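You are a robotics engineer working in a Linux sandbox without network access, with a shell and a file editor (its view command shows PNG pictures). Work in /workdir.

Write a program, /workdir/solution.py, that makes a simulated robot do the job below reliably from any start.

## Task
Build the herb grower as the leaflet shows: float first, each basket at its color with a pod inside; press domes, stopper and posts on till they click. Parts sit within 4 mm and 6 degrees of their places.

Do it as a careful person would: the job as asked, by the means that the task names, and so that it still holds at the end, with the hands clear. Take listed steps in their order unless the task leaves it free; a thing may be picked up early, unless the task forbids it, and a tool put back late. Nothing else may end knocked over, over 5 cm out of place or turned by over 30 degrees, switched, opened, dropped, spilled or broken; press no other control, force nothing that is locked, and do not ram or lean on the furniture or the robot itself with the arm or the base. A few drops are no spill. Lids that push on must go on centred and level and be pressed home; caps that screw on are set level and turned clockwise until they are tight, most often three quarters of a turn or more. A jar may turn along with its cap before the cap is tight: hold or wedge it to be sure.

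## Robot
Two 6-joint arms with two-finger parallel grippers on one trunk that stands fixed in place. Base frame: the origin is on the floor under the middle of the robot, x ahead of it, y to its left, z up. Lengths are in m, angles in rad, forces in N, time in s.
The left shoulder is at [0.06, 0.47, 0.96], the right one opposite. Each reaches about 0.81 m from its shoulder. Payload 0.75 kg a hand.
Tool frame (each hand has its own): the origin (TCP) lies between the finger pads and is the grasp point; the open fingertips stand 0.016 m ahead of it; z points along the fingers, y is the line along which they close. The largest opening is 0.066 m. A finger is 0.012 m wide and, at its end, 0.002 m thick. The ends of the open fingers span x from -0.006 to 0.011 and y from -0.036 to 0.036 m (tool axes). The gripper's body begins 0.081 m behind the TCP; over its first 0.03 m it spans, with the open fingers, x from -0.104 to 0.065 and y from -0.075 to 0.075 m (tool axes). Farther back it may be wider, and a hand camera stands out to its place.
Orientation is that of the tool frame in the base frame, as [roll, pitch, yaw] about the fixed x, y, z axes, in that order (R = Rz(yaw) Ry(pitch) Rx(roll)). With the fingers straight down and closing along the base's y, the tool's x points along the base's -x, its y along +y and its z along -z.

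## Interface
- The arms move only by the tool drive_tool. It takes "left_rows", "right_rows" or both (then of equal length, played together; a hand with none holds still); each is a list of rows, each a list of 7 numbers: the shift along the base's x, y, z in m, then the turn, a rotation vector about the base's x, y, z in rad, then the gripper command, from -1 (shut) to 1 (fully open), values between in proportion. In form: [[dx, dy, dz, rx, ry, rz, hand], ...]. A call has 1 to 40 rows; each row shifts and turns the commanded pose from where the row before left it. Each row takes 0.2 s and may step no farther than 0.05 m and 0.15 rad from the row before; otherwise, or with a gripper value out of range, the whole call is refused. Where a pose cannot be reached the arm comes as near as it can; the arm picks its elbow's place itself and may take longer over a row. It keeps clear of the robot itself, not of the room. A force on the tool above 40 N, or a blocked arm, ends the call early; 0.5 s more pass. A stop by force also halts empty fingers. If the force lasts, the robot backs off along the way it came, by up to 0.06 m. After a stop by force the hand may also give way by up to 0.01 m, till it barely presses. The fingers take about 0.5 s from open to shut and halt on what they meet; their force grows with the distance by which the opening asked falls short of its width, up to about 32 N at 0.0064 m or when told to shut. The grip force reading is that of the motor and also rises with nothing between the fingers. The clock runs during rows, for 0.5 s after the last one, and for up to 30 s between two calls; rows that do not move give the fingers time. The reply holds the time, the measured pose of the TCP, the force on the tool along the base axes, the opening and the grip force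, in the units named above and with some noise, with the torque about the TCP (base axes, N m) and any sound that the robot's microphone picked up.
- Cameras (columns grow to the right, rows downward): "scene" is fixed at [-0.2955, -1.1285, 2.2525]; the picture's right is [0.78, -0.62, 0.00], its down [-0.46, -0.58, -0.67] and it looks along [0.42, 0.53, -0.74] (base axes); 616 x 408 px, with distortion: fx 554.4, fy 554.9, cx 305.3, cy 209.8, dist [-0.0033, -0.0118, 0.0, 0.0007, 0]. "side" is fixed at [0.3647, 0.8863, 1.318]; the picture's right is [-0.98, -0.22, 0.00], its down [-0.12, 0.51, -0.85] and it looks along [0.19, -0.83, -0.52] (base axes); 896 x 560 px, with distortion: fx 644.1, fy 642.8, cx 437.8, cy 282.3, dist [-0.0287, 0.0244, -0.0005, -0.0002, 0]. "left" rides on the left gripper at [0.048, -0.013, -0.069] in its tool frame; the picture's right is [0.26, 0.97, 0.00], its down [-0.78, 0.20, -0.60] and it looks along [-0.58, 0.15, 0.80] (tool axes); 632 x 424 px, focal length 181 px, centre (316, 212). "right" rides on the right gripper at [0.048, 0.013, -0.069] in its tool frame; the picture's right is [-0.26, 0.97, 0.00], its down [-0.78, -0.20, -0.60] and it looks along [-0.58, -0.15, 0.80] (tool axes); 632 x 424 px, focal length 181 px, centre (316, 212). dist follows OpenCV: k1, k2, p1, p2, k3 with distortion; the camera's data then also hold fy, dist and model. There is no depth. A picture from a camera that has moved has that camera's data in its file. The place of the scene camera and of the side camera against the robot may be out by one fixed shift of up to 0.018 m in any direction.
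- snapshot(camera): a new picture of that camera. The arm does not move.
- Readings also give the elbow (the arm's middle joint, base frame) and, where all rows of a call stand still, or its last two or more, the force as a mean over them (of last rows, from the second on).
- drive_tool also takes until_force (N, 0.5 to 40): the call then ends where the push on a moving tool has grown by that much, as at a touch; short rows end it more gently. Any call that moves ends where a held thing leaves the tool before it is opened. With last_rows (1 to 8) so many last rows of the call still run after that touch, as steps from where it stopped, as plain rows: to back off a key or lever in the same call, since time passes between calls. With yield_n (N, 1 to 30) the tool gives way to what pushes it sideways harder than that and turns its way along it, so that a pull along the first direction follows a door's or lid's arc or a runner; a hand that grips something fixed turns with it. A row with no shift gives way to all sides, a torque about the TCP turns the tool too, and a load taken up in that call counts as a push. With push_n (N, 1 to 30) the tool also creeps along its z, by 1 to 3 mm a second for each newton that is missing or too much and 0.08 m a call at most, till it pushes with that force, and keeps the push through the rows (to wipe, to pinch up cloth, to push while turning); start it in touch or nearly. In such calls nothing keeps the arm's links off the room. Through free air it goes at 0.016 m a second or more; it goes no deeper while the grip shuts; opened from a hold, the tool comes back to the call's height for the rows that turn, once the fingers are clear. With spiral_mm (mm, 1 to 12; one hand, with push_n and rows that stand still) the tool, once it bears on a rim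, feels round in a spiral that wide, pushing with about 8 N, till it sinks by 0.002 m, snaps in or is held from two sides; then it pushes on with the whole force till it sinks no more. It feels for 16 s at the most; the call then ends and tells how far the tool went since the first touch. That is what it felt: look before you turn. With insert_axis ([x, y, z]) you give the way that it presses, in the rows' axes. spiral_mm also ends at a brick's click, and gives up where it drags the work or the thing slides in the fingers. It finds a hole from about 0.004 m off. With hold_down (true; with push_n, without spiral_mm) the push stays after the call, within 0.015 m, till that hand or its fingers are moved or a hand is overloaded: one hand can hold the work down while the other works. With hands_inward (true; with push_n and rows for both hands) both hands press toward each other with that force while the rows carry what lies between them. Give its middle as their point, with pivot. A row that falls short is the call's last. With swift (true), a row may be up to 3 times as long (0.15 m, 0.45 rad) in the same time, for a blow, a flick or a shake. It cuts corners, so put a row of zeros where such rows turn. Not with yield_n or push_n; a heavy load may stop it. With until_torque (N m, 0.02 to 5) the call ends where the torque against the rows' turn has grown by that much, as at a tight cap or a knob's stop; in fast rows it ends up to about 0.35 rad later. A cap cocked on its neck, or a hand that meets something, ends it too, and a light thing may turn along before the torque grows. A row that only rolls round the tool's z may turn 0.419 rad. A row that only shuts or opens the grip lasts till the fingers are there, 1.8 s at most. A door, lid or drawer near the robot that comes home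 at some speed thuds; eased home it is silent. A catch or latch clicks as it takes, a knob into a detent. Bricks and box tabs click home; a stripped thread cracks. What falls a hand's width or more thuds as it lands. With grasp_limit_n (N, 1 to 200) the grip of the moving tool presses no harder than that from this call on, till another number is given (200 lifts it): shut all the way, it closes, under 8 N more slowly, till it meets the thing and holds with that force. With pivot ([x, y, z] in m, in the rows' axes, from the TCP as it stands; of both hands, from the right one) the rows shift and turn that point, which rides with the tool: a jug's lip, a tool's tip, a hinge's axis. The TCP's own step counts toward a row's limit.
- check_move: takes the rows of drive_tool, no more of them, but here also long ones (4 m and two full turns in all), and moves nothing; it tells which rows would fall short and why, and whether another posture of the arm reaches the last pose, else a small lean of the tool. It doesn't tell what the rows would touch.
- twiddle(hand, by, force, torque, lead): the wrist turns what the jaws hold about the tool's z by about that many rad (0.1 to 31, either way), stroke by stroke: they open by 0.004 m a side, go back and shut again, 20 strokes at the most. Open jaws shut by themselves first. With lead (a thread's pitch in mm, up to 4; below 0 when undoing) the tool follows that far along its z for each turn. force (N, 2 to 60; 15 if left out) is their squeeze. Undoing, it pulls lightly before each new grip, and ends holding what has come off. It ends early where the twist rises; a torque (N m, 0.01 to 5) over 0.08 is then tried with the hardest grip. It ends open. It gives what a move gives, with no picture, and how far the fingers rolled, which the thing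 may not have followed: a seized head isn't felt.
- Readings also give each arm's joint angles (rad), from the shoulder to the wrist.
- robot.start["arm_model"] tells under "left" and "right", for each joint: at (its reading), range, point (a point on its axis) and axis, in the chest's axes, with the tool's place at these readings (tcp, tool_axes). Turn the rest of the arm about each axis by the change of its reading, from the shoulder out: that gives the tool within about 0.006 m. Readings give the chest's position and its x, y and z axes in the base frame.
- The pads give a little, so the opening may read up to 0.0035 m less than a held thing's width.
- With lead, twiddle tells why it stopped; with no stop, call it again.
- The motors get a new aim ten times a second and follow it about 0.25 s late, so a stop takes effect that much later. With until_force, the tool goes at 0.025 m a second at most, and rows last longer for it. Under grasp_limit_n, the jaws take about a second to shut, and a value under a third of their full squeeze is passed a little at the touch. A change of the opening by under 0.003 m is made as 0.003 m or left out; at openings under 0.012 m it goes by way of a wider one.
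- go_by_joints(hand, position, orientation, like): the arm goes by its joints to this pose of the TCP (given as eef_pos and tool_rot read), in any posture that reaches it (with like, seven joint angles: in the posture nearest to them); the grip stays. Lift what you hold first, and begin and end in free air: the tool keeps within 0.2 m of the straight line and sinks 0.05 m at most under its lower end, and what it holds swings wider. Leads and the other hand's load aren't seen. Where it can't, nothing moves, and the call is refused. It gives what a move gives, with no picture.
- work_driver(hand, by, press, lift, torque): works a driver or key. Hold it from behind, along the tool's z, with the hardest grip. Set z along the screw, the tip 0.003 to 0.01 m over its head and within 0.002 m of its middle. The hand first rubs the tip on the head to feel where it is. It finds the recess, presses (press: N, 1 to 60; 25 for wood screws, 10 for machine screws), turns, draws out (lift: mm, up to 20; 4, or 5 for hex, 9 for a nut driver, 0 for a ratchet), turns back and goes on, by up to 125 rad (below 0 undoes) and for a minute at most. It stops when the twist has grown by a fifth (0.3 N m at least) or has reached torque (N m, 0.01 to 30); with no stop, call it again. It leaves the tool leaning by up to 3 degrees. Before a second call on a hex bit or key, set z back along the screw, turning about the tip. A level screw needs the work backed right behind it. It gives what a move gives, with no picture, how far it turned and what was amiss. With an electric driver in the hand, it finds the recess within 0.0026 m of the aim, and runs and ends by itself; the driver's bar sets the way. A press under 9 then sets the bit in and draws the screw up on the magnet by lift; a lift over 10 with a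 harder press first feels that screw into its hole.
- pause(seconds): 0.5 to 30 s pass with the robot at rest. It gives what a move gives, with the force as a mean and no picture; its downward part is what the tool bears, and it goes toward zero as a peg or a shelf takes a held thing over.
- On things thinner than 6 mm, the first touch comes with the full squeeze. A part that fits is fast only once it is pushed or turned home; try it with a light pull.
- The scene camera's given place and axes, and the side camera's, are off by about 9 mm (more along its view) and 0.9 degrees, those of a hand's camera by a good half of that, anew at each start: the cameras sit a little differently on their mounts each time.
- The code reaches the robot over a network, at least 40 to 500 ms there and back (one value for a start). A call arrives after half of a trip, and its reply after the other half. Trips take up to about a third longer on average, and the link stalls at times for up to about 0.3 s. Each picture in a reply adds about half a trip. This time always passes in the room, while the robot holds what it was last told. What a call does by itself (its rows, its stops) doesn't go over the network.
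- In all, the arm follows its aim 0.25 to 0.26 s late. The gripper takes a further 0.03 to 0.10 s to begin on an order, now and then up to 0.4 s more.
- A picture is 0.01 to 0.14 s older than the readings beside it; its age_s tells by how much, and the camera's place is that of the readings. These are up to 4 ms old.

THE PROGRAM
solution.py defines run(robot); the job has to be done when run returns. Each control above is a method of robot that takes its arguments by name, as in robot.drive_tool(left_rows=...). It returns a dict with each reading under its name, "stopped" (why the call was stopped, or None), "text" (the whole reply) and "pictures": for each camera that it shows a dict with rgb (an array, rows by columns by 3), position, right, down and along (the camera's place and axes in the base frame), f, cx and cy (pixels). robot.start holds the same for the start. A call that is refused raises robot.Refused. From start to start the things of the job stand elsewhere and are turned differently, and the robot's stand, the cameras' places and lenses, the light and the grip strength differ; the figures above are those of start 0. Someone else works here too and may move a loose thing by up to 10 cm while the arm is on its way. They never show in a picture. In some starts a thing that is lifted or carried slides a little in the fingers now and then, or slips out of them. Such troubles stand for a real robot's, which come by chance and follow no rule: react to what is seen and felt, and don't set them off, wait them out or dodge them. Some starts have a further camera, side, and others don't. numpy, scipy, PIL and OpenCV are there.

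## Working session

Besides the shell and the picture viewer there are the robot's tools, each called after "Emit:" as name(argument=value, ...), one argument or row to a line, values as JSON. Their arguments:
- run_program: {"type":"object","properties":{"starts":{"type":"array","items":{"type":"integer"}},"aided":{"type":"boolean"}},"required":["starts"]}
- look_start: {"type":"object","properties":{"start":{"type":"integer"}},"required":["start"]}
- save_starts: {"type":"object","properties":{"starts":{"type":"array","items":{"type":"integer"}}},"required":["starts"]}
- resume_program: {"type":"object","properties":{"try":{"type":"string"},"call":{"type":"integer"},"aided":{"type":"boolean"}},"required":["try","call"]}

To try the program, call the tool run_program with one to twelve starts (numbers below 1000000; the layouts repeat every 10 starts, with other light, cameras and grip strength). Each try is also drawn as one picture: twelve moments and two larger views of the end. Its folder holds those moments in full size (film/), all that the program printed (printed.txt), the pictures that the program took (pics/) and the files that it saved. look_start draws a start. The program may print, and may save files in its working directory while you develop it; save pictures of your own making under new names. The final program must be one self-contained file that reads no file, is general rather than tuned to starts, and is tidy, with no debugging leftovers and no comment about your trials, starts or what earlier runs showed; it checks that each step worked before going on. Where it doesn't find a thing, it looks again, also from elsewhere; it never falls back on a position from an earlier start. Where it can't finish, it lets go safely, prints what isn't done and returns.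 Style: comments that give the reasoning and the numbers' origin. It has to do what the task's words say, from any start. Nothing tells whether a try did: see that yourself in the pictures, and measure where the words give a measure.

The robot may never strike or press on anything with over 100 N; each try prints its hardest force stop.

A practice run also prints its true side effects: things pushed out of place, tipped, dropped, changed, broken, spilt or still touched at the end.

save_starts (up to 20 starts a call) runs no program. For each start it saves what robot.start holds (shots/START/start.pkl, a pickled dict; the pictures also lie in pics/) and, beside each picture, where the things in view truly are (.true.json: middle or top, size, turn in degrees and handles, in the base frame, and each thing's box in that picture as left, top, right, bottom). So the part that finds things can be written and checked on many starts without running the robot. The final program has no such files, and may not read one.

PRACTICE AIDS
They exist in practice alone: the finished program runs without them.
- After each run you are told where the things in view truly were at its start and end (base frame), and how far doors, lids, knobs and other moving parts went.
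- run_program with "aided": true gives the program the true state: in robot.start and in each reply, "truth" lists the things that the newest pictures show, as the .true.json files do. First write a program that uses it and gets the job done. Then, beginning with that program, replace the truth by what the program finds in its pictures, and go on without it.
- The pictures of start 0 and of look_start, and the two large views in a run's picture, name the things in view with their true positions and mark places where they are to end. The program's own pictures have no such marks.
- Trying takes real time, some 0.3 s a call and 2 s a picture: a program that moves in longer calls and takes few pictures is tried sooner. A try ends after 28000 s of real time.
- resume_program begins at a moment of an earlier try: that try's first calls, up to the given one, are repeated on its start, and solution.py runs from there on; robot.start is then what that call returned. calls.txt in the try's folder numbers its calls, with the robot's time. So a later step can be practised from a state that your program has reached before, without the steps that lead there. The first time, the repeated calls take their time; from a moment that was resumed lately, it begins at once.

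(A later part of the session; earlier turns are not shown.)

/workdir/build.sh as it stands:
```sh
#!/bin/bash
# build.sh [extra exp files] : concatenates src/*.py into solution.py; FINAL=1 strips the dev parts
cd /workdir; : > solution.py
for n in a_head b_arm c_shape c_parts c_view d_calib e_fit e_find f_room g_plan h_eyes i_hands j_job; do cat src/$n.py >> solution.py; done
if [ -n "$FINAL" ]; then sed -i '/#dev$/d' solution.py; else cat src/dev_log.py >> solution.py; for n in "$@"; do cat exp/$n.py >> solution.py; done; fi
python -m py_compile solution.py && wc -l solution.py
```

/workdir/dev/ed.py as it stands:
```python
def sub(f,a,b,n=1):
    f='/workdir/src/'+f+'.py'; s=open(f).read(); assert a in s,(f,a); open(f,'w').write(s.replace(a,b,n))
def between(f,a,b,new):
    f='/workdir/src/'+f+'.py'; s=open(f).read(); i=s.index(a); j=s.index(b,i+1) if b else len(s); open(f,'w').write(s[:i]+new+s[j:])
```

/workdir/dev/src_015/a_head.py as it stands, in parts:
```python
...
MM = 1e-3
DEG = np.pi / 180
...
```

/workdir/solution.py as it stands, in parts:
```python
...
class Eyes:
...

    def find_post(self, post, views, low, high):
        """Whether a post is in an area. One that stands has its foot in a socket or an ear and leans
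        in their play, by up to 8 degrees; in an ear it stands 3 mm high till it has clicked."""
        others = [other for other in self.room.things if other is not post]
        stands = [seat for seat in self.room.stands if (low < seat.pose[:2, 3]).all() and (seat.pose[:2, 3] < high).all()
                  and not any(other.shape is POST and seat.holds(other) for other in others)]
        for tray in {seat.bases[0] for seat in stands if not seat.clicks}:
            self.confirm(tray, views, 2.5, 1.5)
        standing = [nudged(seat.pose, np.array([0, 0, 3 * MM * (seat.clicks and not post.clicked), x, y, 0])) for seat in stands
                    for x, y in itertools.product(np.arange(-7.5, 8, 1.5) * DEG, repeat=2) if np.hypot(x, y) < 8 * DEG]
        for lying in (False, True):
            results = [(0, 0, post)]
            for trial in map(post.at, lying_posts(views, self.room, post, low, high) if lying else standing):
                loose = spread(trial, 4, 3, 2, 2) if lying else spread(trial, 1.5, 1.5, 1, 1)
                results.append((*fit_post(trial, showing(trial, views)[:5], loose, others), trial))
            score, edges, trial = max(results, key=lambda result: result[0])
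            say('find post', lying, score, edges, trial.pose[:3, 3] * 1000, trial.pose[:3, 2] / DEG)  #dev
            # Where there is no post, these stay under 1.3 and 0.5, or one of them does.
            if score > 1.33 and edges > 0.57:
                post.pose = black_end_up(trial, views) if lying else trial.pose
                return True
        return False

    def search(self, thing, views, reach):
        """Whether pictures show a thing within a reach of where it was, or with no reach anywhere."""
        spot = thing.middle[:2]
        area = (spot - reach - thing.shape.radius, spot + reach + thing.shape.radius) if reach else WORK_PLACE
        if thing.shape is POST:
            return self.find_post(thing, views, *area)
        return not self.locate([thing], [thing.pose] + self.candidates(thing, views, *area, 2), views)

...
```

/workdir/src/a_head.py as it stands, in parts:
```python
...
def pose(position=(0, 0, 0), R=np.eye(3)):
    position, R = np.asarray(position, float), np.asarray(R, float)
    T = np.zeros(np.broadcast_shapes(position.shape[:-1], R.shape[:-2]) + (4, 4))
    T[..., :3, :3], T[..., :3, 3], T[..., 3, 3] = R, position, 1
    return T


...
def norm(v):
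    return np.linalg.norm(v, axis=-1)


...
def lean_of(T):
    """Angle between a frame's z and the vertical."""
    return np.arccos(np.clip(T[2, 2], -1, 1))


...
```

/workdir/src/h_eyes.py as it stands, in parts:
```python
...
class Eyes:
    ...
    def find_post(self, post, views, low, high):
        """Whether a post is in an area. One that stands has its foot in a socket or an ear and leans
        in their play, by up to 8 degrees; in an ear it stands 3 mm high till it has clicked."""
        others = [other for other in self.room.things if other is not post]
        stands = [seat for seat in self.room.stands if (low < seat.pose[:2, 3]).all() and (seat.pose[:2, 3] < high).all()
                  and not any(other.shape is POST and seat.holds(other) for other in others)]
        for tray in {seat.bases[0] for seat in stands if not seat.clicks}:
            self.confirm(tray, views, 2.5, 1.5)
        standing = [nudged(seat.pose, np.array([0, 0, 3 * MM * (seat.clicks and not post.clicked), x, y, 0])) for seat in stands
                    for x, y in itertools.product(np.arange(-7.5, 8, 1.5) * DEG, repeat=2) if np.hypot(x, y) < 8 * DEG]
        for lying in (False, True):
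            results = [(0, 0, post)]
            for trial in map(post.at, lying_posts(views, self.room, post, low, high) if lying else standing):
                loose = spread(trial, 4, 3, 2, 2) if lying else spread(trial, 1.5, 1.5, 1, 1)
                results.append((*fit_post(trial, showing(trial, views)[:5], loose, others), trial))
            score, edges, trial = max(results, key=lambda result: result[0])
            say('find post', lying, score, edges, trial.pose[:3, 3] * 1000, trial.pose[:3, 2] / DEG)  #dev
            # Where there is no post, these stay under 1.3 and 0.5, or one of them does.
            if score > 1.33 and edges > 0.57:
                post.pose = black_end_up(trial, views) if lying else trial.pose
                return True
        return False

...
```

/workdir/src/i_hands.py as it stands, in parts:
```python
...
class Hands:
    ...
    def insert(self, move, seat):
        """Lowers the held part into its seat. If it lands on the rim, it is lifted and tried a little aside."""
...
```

```bash
cd /workdir && cat src/i_hands.py
```

```text
# ---------------------------------------------------------------- handling

# Where a small part is tried in turn, in mm beside the measured seat: along the camera's line of
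# sight, where pictures tell least, and across it. Aim and move together scatter by about 1 mm.
ASIDE = [(0, 0), (0, 0), (1.5, 0), (-1.5, 0), (0, 1.5), (0, -1.5), (0, 0)]
FIRM = np.arange(6, 40, 5)      # N; push fits take 5 to 45, and the robot stops itself at 40


class Seat:
    """Where a part belongs: a point (mm) of the things that bear it. On its way the part first meets them
    at the height depth; it is in if it stops less than slack above its place. A part that fingers cannot
    follow is let go above its place and slides the rest."""

    def __init__(self, name, bases, point, depth, slack, clicks=False, slides=0):
        self.name, self.bases, self.point = name, bases, np.array(point) * MM
        self.depth, self.slack, self.clicks, self.slides = depth * MM, slack * MM, clicks, slides * MM

    @property
    def pose(self):
        points = [place(base.pose, self.point) for base in self.bases]
        along = points[-1] - points[0] if len(points) > 1 else self.bases[0].pose[:3, 0]
        return pose(np.mean(points, 0), turn(2, np.arctan2(along[1], along[0])))

    @property
    def release(self):
        return shifted(self.pose, self.slides * UP)

    def holds(self, thing):
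        """Whether the part, as last measured, is in. A long part that is not rides up with one side."""
        shape = thing.shape
        point = 0 * UP if shape is POST else shape.middle
        off = place(thing.pose, point) - place(self.pose, point)
        if norm(off) < 0.03: say('seated?', thing.name, off * 1000, lean_of(thing.pose) / DEG, thing.pose[2, :2] * np.ptp(shape.box, axis=0)[:2] * 1000)  #dev
        level = lean_of(thing.pose) < 8 * DEG if shape.round else np.abs(thing.pose[2, :2]) @ np.ptp(shape.box, axis=0)[:2] < self.slack
        highest = self.slack * (0.7 if shape.round and not self.clicks else 1)
        return level and not thing.askew and norm(off[:2]) < 5 * MM and -8 * MM < off[2] < highest


def squared(hold):
    """A round thing's pose in the tool frame after the pads have centred it and turned it square to them."""
    axis = hold[:3, 2]
    pinched = hold[:3, 3] + axis * ((PADS - hold[:3, 3]) @ axis)
    return pose(pinched * [1, 0, 1], spin(np.cross(axis, unit(axis * [1, 0, 1])))) @ pose(-pinched) @ hold


def aim(arm, goal, near):
    """The tool's pose that puts the held thing at a goal; a round thing keeps the turn it has near there."""
    R = (near @ arm.hold)[:3, :3]
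    if arm.held.shape.round:
        goal = pose(goal[:3, 3], spin(np.cross(R[:, 2], goal[:3, 2])) @ R)
    return goal @ inverse(arm.hold)


class Hands:
    def __init__(self, room, eyes):
        self.room, self.eyes = room, eyes

    def rise(self, arm, height=LIFT):
        """Straight up, as far as the arm reaches."""
        path = arm.line(shifted(arm.tool, height * UP))
        path = path[np.cumprod(arm.slack(path) > min(0, arm.slack(arm.q)) - 0.04) > 0]
        return arm.follow(path, pace=0.012, free=False) if len(path) else None

    def take(self, thing, move):
        """Checks from above that the thing is still there, goes down and shuts the fingers on it."""
        arm, grasp = move.arm, move.grasp
        self.eyes.use(arm)
        arm.grip = 2 * grasp.opening / FULL_OPENING - 1
        self.room.travel(arm, shifted(move.tool, LIFT * UP))
        planned, view, thing.views = thing.pose, arm.look(), []
        # Each time this picture disagrees with the earlier ones, they count for less.
        margins = (1, 0.8, 0.4) if thing.shape is POST else (2, 0.8) if thing.shape.round else (1, 0.3)
        share = self.eyes.confirm(thing, [view], *np.multiply(margins, min(1 + thing.doubts, 4 / margins[0])))
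        note('hover', view, [thing], self.room)  #dev
        if share is not None and share <= max(0, usual(thing) - 0.06 * thing.doubts):
            thing.doubts += 1
            raise Trouble(f"the {thing.name} is not where it was")
        loose = thing.shape.round and 30 * DEG < lean_of(thing.pose) < 150 * DEG or not grasp.width
        move.tool = target = thing.pose @ inverse(planned) @ move.tool
        arm.settle(shifted(target, min(LIFT, (thing.shape.radius + thing.middle[2] + 0.018 - target[2, 3])) * UP))
        stop = arm.follow(arm.line(target), pace=0.01, free=False)
        for within in np.linspace(1.8, 3.5, 9) * MM:
            # Near the end of its reach the hand may shift by millimetres as it eases, so that comes before the check.
            stop = stop or arm.ease()
            say('down', gap(arm.tool, target) * 1000, 'tilt', np.degrees(np.arccos(-target[2, 2])))  #dev
            if stop or norm(target[:3, 3] - arm.tcp) > 9 * MM:
                break
            if norm(target[:3, 3] - arm.tcp) < within:
                arm.shut(thing.shape.squeeze)
                say('shut', thing.name, arm.opening * 1000, (grasp.width or 0) * 1000, arm.reply[arm.name + '_grip_force'], gap(arm.tool, target) * 1000)  #dev
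                # The pads give by up to 3.5 mm.
                wider = arm.opening - (grasp.width or min(arm.opening, 2 * thing.shape.box[1, 0]))
                if arm.opening < 2 * MM or wider < -5 * MM:
                    break
                if wider < 3 * MM and (loose or -1 * MM - within < arm.tcp[2] - target[2, 3] < within + 2.7 * MM):
                    hold = inverse(arm.tool) @ thing.pose
                    return squared(hold) if thing.shape.round else hold
                if loose:                   # it may roll away as the fingers open
                    break
                if wider > 3 * MM:          # the fingertips have caught a flange or shoulder just below
                    target = shifted(target, 2 * MM * UP)
                arm.set_opening(grasp.opening)
            stop = arm.follow(arm.line(target), pace=0.004, free=False)
        arm.set_opening(grasp.opening)
        self.rise(arm)
        raise Trouble(f"the fingers did not close well on the {thing.name}")

    def pick(self, thing, move):
        """Takes and lifts a thing. A short part that was found tipped, or that sits oddly in the fingers,
        may be askew by more than pictures show."""
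        arm, shape, tipped = move.arm, thing.shape, 6 * DEG < lean_of(thing.pose) < 60 * DEG
        arm.hold = arm.first_hold = self.take(thing, move)
        arm.held, arm.took = thing, move
        if shape is DOME and self.eyes.anchor.distance(thing.middle[None], 1)[0] < 0.04:
            # Wedged on its basket it would take that along; a small circle lets the deck knock the basket off.
            self.rise(arm, 16 * MM)
            arm.follow(arm.ik(shifted(arm.tool, 6 * MM * turn(2, HEADINGS)[:, :, 0])), pace=0.004, free=False)
        self.rise(arm)
        _, share = self.look_at_hand(arm)
        if not shape.round:
            arm.first_hold = arm.hold
        elif shape is not POST and not thing.rested:
            thing.askew |= tipped or arm.opening > (move.grasp.width or 0) + 1 * MM or share < usual(thing) + 0.03
        say('picked', thing.name, 'askew', thing.askew, tipped, (arm.opening - (move.grasp.width or 0)) * 1000, share)  #dev

    def look_at_hand(self, arm, *earlier):
        """A picture of the held thing, and the share of its edges that fit there."""
        if arm.opening < 2 * MM:
            raise Trouble(f"the {arm.held.name} has slipped out")
        view = arm.look()
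        share = self.eyes.post_in_hand(arm, [*earlier, view]) if arm.held.shape is POST else self.eyes.in_hand(arm, view)
        note('held', view, [arm.held], self.room)  #dev
        return view, share

    def let_go(self, arm):
        arm.ease()
        thing, arm.held, narrow = arm.held, None, arm.opening + 2 * MM
        wide = min(max(arm.took.grasp.opening, arm.opening + 8 * MM), FULL_OPENING)
        for _ in range(3):
            arm.set_opening(wide)
            if arm.opening > wide - 3 * MM:
                break
            # The fingers are inside a basket's mouth, and spread there they would lift it.
            arm.set_opening(min(narrow, arm.opening - 3 * MM))
            self.rise(arm, 6 * MM)
        self.rise(arm)
        return thing

    def drag(self, thing, move, goal):
        arm, step = move.arm, goal @ inverse(thing.pose)
        hold = self.take(thing, move)
        arm.follow(arm.line(step @ arm.tool), pace=0.006, free=False)
        dragged = arm.tool @ hold
        self.eyes.put(thing, pose([*dragged[:2, 3], thing.pose[2, 3]], turn(2, heading_of(dragged))))
        arm.set_opening(move.grasp.opening)
        self.rise(arm)

    def roll(self, basket, move, rolled, way):
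        """Pushes a lying basket along with the part in the hand, slowly enough for it to stop when that does."""
        arm, basket.views = move.arm, []
        self.room.travel(arm, shifted(move.tool, LIFT * UP))
        view = self.look_at_hand(arm)[0]
        note('roll', view, [basket], self.room)  #dev
        if self.eyes.confirm(basket, [view], 2, 0.8) != 0:
            arm.settle(aim(arm, way[0], move.tool), within=1.5 * MM)
            arm.follow(arm.ik(shifted(arm.tool, way[:, :3, 3] - way[0, :3, 3])), pace=0.003, free=False)
            basket.pose = rolled
            self.rise(arm)

    def sink(self, arm, target, heights, short):
        """Lowers the tool to one height over the target after the other, till it stays behind: it has
        touched then, with about 0.7 N for each millimetre. short tells how high it still is."""
        for height in heights:
            # Near full reach a single move may fall short by chance, so an early touch has to be felt twice.
            for _ in range(2 if height > 0 else 1):
                stop = arm.follow(arm.line(shifted(target, height * UP)), pace=0.004, free=False)
                say('lower', height * 1000, short() * 1000, gap(target, arm.tool) * 1000, arm.reply[arm.name + '_wrist_force'])  #dev
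                if stop:
                    return
                if short() < height + (3.5 if height > 0 else 2) * MM:
                    break
            else:
                return

    def set_down(self, arm, tool, hold):
        """Puts the held thing where that tool pose and hold would have it, to be taken anew."""
        goal = tool @ hold
        self.room.travel(arm, shifted(tool, (0.03 if arm.held.shape.round else LIFT) * UP))
        self.look_at_hand(arm)
        target = aim(arm, goal, tool)
        if arm.slack(arm.ik(target)) < -0.03:       # it has swung too far in the fingers to be righted here
            target = tool
        arm.settle(shifted(target, 0.022 * UP), tries=1)
        self.sink(arm, target, np.array([3, -2.5, -6, -10]) * MM, lambda: arm.tcp[2] - target[2, 3])
        say('set down', gap(target, arm.tool) * 1000, goal[:3, 3] * 1000)  #dev
        thing = self.let_go(arm)
        thing.askew, thing.rested = False, True
        thing.pose = shifted(goal, (thing.pose[:3, 3] - goal[:3, 3]) * [1, 1, 0])
        view = arm.look()
        if self.eyes.confirm(thing, [view], 2.5, 1) and lean_of(goal) < 1 * DEG:
            thing.views = [view]
        note('set down', view, [thing], self.room)  #dev

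    def put_back(self, arm):
        hold = inverse(arm.took.grasp.pose)
        for seat in self.room.stands:
            if arm.held.shape is POST and seat.holds(arm.held.at(arm.took.tool @ hold)):
                return self.insert(arm.took, seat)
        self.set_down(arm, arm.took.tool, hold)

    def put_away(self, arm):
        """Frees the hand in any case: if the part cannot go back, it goes down where it is."""
        try:
            self.put_back(arm)
        except Trouble:
            if arm.opening > 2 * MM:
                height = carry(arm.held.pose, arm.held.shape.skin)[:, 2].min() - self.room.table
                target = shifted(arm.tool, -height * UP)
                self.sink(arm, target, np.arange(height, -0.01, -0.008), lambda: arm.tcp[2] - target[2, 3])
            self.let_go(arm)

    def vantage(self, arm, tool, seat, earlier):
        """A pose near the seat from which the held thing and the fingers hide little of it, and which
        differs from the earlier ones."""
        shifts = np.array([r * turn(2, heading)[:, 0] + (seat.depth + height) * UP for r, height in (
            (0.02, 0.02), (0.04, 0.02), (0.07, 0.03), (0.1, 0.06)) for heading in HEADINGS[::2]] + [(seat.depth + 0.02) * UP])
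        T = shifted(tool, shifts)
        score = (100 * np.minimum(self.room.clearance(arm, arm.ik(T), arm.opening, loaded=True) - 0.01, 0)
                 + 100 * np.minimum(arm.slack(arm.ik(T)), 0) - 8 * norm(shifts[:, :2]))
        entry, near = seat.release[:3, 3] + seat.depth * UP, 0.02 if arm.held.shape.round else 0.15
        for k in np.flatnonzero(score > score.max() - 3):
            shown = sum((1 / (1 + (norm(self.room.in_sight(arm, T[k], base) - entry) / near) ** 4)).sum()
                        for base in (seat.bases if arm.held.shape is not LAMP else [self.eyes.anchor]))
            score[k] += np.log(1 + shown) - 0.4 * sum(norm(T[k, :3, 3] - view.tool[:3, 3]) < 0.02 for view in earlier)
        return T[score.argmax()]

    def backdrop(self, arm, tool):
        """A picture of the held post against the bare deck, or else a tray. Against the table its foot is lost."""
        shifts = np.array([r * turn(2, heading)[:, 0] + height * UP
                           for r in np.arange(0, 0.25, 0.03) for heading in HEADINGS for height in (0.04, 0.07, 0.1)])
        T = shifted(tool, shifts)
        eye = place(T, arm.stated_mount[:3, 3])[:, None]
        rays = carry(T @ arm.hold, [10 * MM * turn(2, a)[:, 0] + h * UP for a in HEADINGS[::3] for h in (0, 0.03)]) - eye
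        score = (100 * np.minimum(self.room.clearance(arm, arm.ik(T), arm.opening, loaded=True) - 0.014, 0)
                 + 100 * np.minimum(arm.slack(arm.ik(T)) - 0.02, 0) - 2 * norm(shifts))
        for thing in self.room.things:
            if thing.shape in (DECK, SMALL_TRAY, LARGE_TRAY):
                behind = eye + rays * (thing.pose[2, 3] + PLATE * MM - eye[..., 2:]) / rays[..., 2:]
                bare = (thing.distance(behind - 2 * MM * UP) < 0) & (self.room.distance(behind + 8 * MM * UP) > 6 * MM)
                score += bare.mean(1) * (1 if thing.shape is DECK else 0.6)
        self.room.travel(arm, T[score.argmax()])
        view = arm.look()
        note('backdrop', view, [arm.held], self.room)  #dev
        return view

    def line_up(self, arm, tool, seat, views):
        """Measures the held thing and its seat in one picture, so that the camera's errors drop out."""
        earlier = [self.backdrop(arm, tool)] if arm.held.shape is POST else []
        self.room.travel(arm, self.vantage(arm, tool, seat, views))
        view, _ = self.look_at_hand(arm, *earlier)
        self.eyes.follow_work([view])
        for base in seat.bases:
            if base is not self.eyes.anchor and arm.held.shape.round and self.eyes.confirm(base, [view], 1.2, 0.5) == 0:
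                raise Trouble(f"the {base.name} is not in its place")
        note('line up', view, [arm.held, self.eyes.anchor] + seat.bases, self.room)  #dev
        return view

    def insert(self, move, seat):
        """Lowers the held part into its seat. If it lands on the rim, it is lifted and tried a little aside."""
        arm, tool, views = move.arm, move.tool, []
        thing, clicks = arm.held, arm.clicks
        for aside in ASIDE[:{DECK: 1, LAMP: 2}.get(thing.shape)]:         # a miss loosens the hold on a long part
            views.append(self.line_up(arm, tool, seat, views))
            tool = aim(arm, seat.release, tool)
            across = unit(tool[:3, 1] * [1, 1, 0])
            target = shifted(tool, (aside[0] * np.cross(across, UP) + aside[1] * across) * MM)
            above = shifted(target, (seat.depth + 6 * MM) * UP)
            self.room.travel(arm, above)
            arm.settle(above, within=0.7 * MM)
            say('above', aside, gap(target, arm.tool) * 1000, 'tilt', np.degrees(np.arccos(-target[2, 2])))  #dev
            if self.lower(arm, target, seat) or arm.clicks > clicks:
                break
            self.rise(arm, max(5 * MM, above[2, 3] + 5 * MM - arm.tcp[2]))
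        else:
            # Either the part or its seat is not where it seems, so both are measured anew.
            thing.askew = thing.shape is not POST
            for base in seat.bases + [self.eyes.anchor]:
                base.views = []
            raise Trouble(f"the {thing.name} does not go in")
        if thing.shape is LAMP:
            # The posts have 3 mm of play at their tops, so the bar is drawn over the middle of the deck.
            arm.follow(arm.line(shifted(arm.tool, (self.eyes.anchor.middle - thing.middle) * [1, 1, 0])), pace=0.004, free=False)
            for post in seat.bases:
                post.pose = pose(post.pose[:3, 3])
        self.let_go(arm)
        thing.pose, thing.clicked, thing.rested = seat.pose, arm.clicks > clicks, False
        if seat.clicks:
            self.room.work.append(thing)
        else:
            self.eyes.measure(thing, arm)

    def lower(self, arm, target, seat):
        """Whether the part went in."""
        shape, goal = arm.held.shape, target @ arm.hold
        # A long part that catches with one end tips, so both ends count.
        ends = np.array([[-1, 0, 0], [1, 0, 0]]) * shape.box[1, 0] * (not shape.round)

        def short():
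            return (carry(arm.tool @ arm.hold, ends) - carry(goal, ends))[:, 2].max()

        first = seat.depth - 6 * MM
        heights = np.linspace(first, -3 * MM, int((first + 3 * MM) / ((5 if shape is DOME else 10) * MM)) + 2)
        self.sink(arm, target, [first, 0] if seat.slides else [*heights, -6 * MM], short)
        # A deck that rides on its 6 mm lip hardly shows it; higher up it has met the float's stem, which only gives way.
        for low, high, radius in {DECK: [(-9, 7.5, 4), (2, 7.5, 4)], LAMP: [(seat.slack / MM, 25, 5)] * 4}.get(shape, []):
            if low < short() / MM < high:
                self.rub(arm, target, radius * MM)
                self.sink(arm, target, [-4 * MM], short)
        if not shape.round and self.look_at_hand(arm)[1] < 0.7 and shape is DECK:
            return False                    # it has twisted in the fingers; otherwise 0.9 of its edges show
        # Through the grip alone a part takes 0.45 of the squeeze; then the fingers just slide.
        if seat.clicks and short() < seat.slack + 2 * MM:
            self.bear(arm, arm.hold[:3, 3], np.linspace(0, 0.45 * shape.squeeze, 4)[1:])
        say('short', short() * 1000, gap(target, arm.tool) * 1000)  #dev
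        skidded = seat.clicks and norm(gap(target, arm.tool)[:2]) > 6 * MM
        return short() < seat.slack and not skidded

    def rub(self, arm, target, radius):
        """Slides a long part round in a widening spiral, so that one side after the other drops in. The joints
        are so soft that their commands must also run ahead by the part's friction, 1.2 N under a push of 1.4 N."""
        phase = np.linspace(0, 1, 73)[1:]
        size = np.minimum(0.3 + phase, 6 * (1 - phase)).clip(0, 1)
        way = size[:, None] * turn(2, 6 * np.pi * phase)[:, :, 0]
        wag = 0.8 * DEG * size * np.sin(10 * np.pi * phase)
        q = arm.ik(nudged(shifted(target, (arm.tcp[2] - target[2, 3] - 2 * MM) * UP), np.c_[radius * way, wag[:, None] * UP]))
        arm.follow(q + arm.give(q, 1.2 * way - 1.4 * UP), pace=0.004, free=False)
        say('rub', gap(target, arm.tool) * 1000)  #dev

    def bear(self, arm, at, forces):
        """Presses harder and harder till it clicks."""
        over, clicks = arm.tool, arm.clicks
        for force in forces:
            stop = arm.press(over, force, at)
            say('press', force, gap(over, arm.tool) * 1000, arm.reply[arm.name + '_wrist_force'], arm.opening * 1000)  #dev
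            # Bare fingertips that drift aside are about to skid off.
            drift = arm.tcp - over[:3, 3]
            if stop or arm.clicks > clicks or norm(drift) > 12 * MM or not arm.held and norm(drift[:2]) > 4.5 * MM:
                break
        arm.ease()

    def poke(self, thing, seat, move):
        """Presses with shut fingers on a part that has not clicked. Returns whether it sat well enough for that."""
        arm, planned = move.arm, thing.pose
        self.eyes.use(arm)
        arm.grip = -1.0
        self.room.travel(arm, shifted(move.tool, 0.035 * UP))
        view = arm.look()
        self.eyes.follow_work([view])
        note('push', view, [thing, self.eyes.anchor], self.room)  #dev
        target = thing.pose @ inverse(planned) @ move.tool
        arm.settle(shifted(target, (seat.depth + 4 * MM) * UP))
        self.sink(arm, target, np.array([3, -3, -6]) * MM, lambda: arm.tcp[2] - target[2, 3])
        # Higher up it is cocked on the rim, and lower down the fingers have missed it.
        high = arm.tcp[2] - target[2, 3]
        sits = -4 * MM < high < 7 * MM
        if sits:
            # One that may be cocked gets only the first two pushes, or it would spring off.
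            self.bear(arm, place(inverse(target) @ thing.pose, thing.shape.height * UP), FIRM if high < 3.5 * MM else FIRM[:2])
        # Unless it has clicked, it is set anew if it stays high, as a wedged one does by 5 mm, or after two presses.
        thing.askew = not sits or arm.tcp[2] - target[2, 3] > 2.5 * MM or thing.presses == 1
        say('pushed', thing.name, gap(target, arm.tool) * 1000)  #dev
        self.rise(arm, 0.035)
        return sits

    def drive_in(self, post, seat, move):
        """Takes a post that has not clicked by its top pin, sets it upright and presses on its shoulder."""
        arm = move.arm
        arm.hold = arm.first_hold = self.take(post, move)
        arm.held, arm.took = post, move
        upright = aim(arm, seat.pose, arm.tool)
        arm.follow(arm.line(shifted(upright, (arm.tcp[2] - upright[2, 3]) * UP)), pace=0.004, free=False)
        self.bear(arm, PADS, FIRM)
        say('pushed', post.name, gap(upright, arm.tool) * 1000)  #dev
        self.let_go(arm)
        post.pose = seat.pose
        return True
```

```bash
cd /workdir && python - <<'E'
import sys; sys.path.insert(0,'dev')
from ed import *
sub('h_eyes','''        for lying in (False, True):
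            results = [(0, 0, post)]''','''        # The edges of a long part can mimic a lying post, so none is looked for close round one that stood.
        fallen = lean_of(post.pose) > 30 * DEG or (high - low).min() > 0.15
        for lying in (False, True)[:1 + fallen]:
            results = [(0, 0, post)]''')
sub('h_eyes','''            # Where there is no post, these stay under 1.3 and 0.5, or one of them does.
            if score > 1.33 and edges > 0.57:''','''            # Where there is no post, these stay under 1.3 and 0.5, or one of them does; and what
            # mimics a post is seldom both upright and just where the post was, so then less will do.
            expected = norm(trial.pose[:3, 3] - post.pose[:3, 3]) < 6 * MM and lean_of(trial.pose) < 2.5 * DEG
            if score > 1.33 - 0.2 * expected and edges > 0.57 - 0.05 * expected:''')
E
grep -n "radius" src/c_shape.py | head; grep -n "POST" src/c_parts.py; ./build.sh && timeout 500 python dev/fake2.py 20 2>&1 | tail -5
```

```text
58:    """A profile of (radius, height), listed outward and up, turned about an upright axis."""
156:        self.radius = norm(self.box[1] - self.middle)
6:FLANGE, COLLAR, POST_PIN, POST_SHOULDER, PLUG = 43, 46, 18, 158, 8.5
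43:POST = Shape(Turned([(0, 0), (4.3, 0), (4.3, POST_PIN), (7.4, POST_PIN), (7.4, POST_SHOULDER), (4.2, POST_SHOULDER),
45:             grasps=round_grasps(110, 14.8, (100, 14.8), back=10), pushes=pushes_on(POST_SHOULDER + 2.5, 8.4))
2521 solution.py
15 pull? worst inf 1.12 [-60.  60.   0.   0.   0.   0.]
44 pull? worst 1.12 1.12 [-0. -0.  0.  0.  0.  0.]
638 improvise yellow basket [24.  6.  0. 11. 17. 41. 46. 48.] 3.9
20 sim 2037 cpu 34
```

```bash
cd /workdir && python - <<'E'
import sys; sys.path.insert(0,'dev')
from ed import *
sub('h_eyes','''        # The edges of a long part can mimic a lying post, so none is looked for close round one that stood.
        fallen = lean_of(post.pose) > 30 * DEG or (high - low).min() > 0.15
''','')
sub('h_eyes','def find_post(self, post, views, low, high):','def find_post(self, post, views, low, high, fallen):')
sub('h_eyes','''            return self.find_post(thing, views, *area)
''','''            # The edges of a long part can mimic a lying post, so one that stood is first sought standing.
            return self.find_post(thing, views, *area, not reach or reach > 0.1 or lean_of(thing.pose) > 30 * DEG)
''')
E
FINAL=1 ./build.sh; python -m pyflakes solution.py 2>&1 | head; ./build.sh
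```

```text
2449 solution.py
python3.13: No module named pyflakes
2520 solution.py
```

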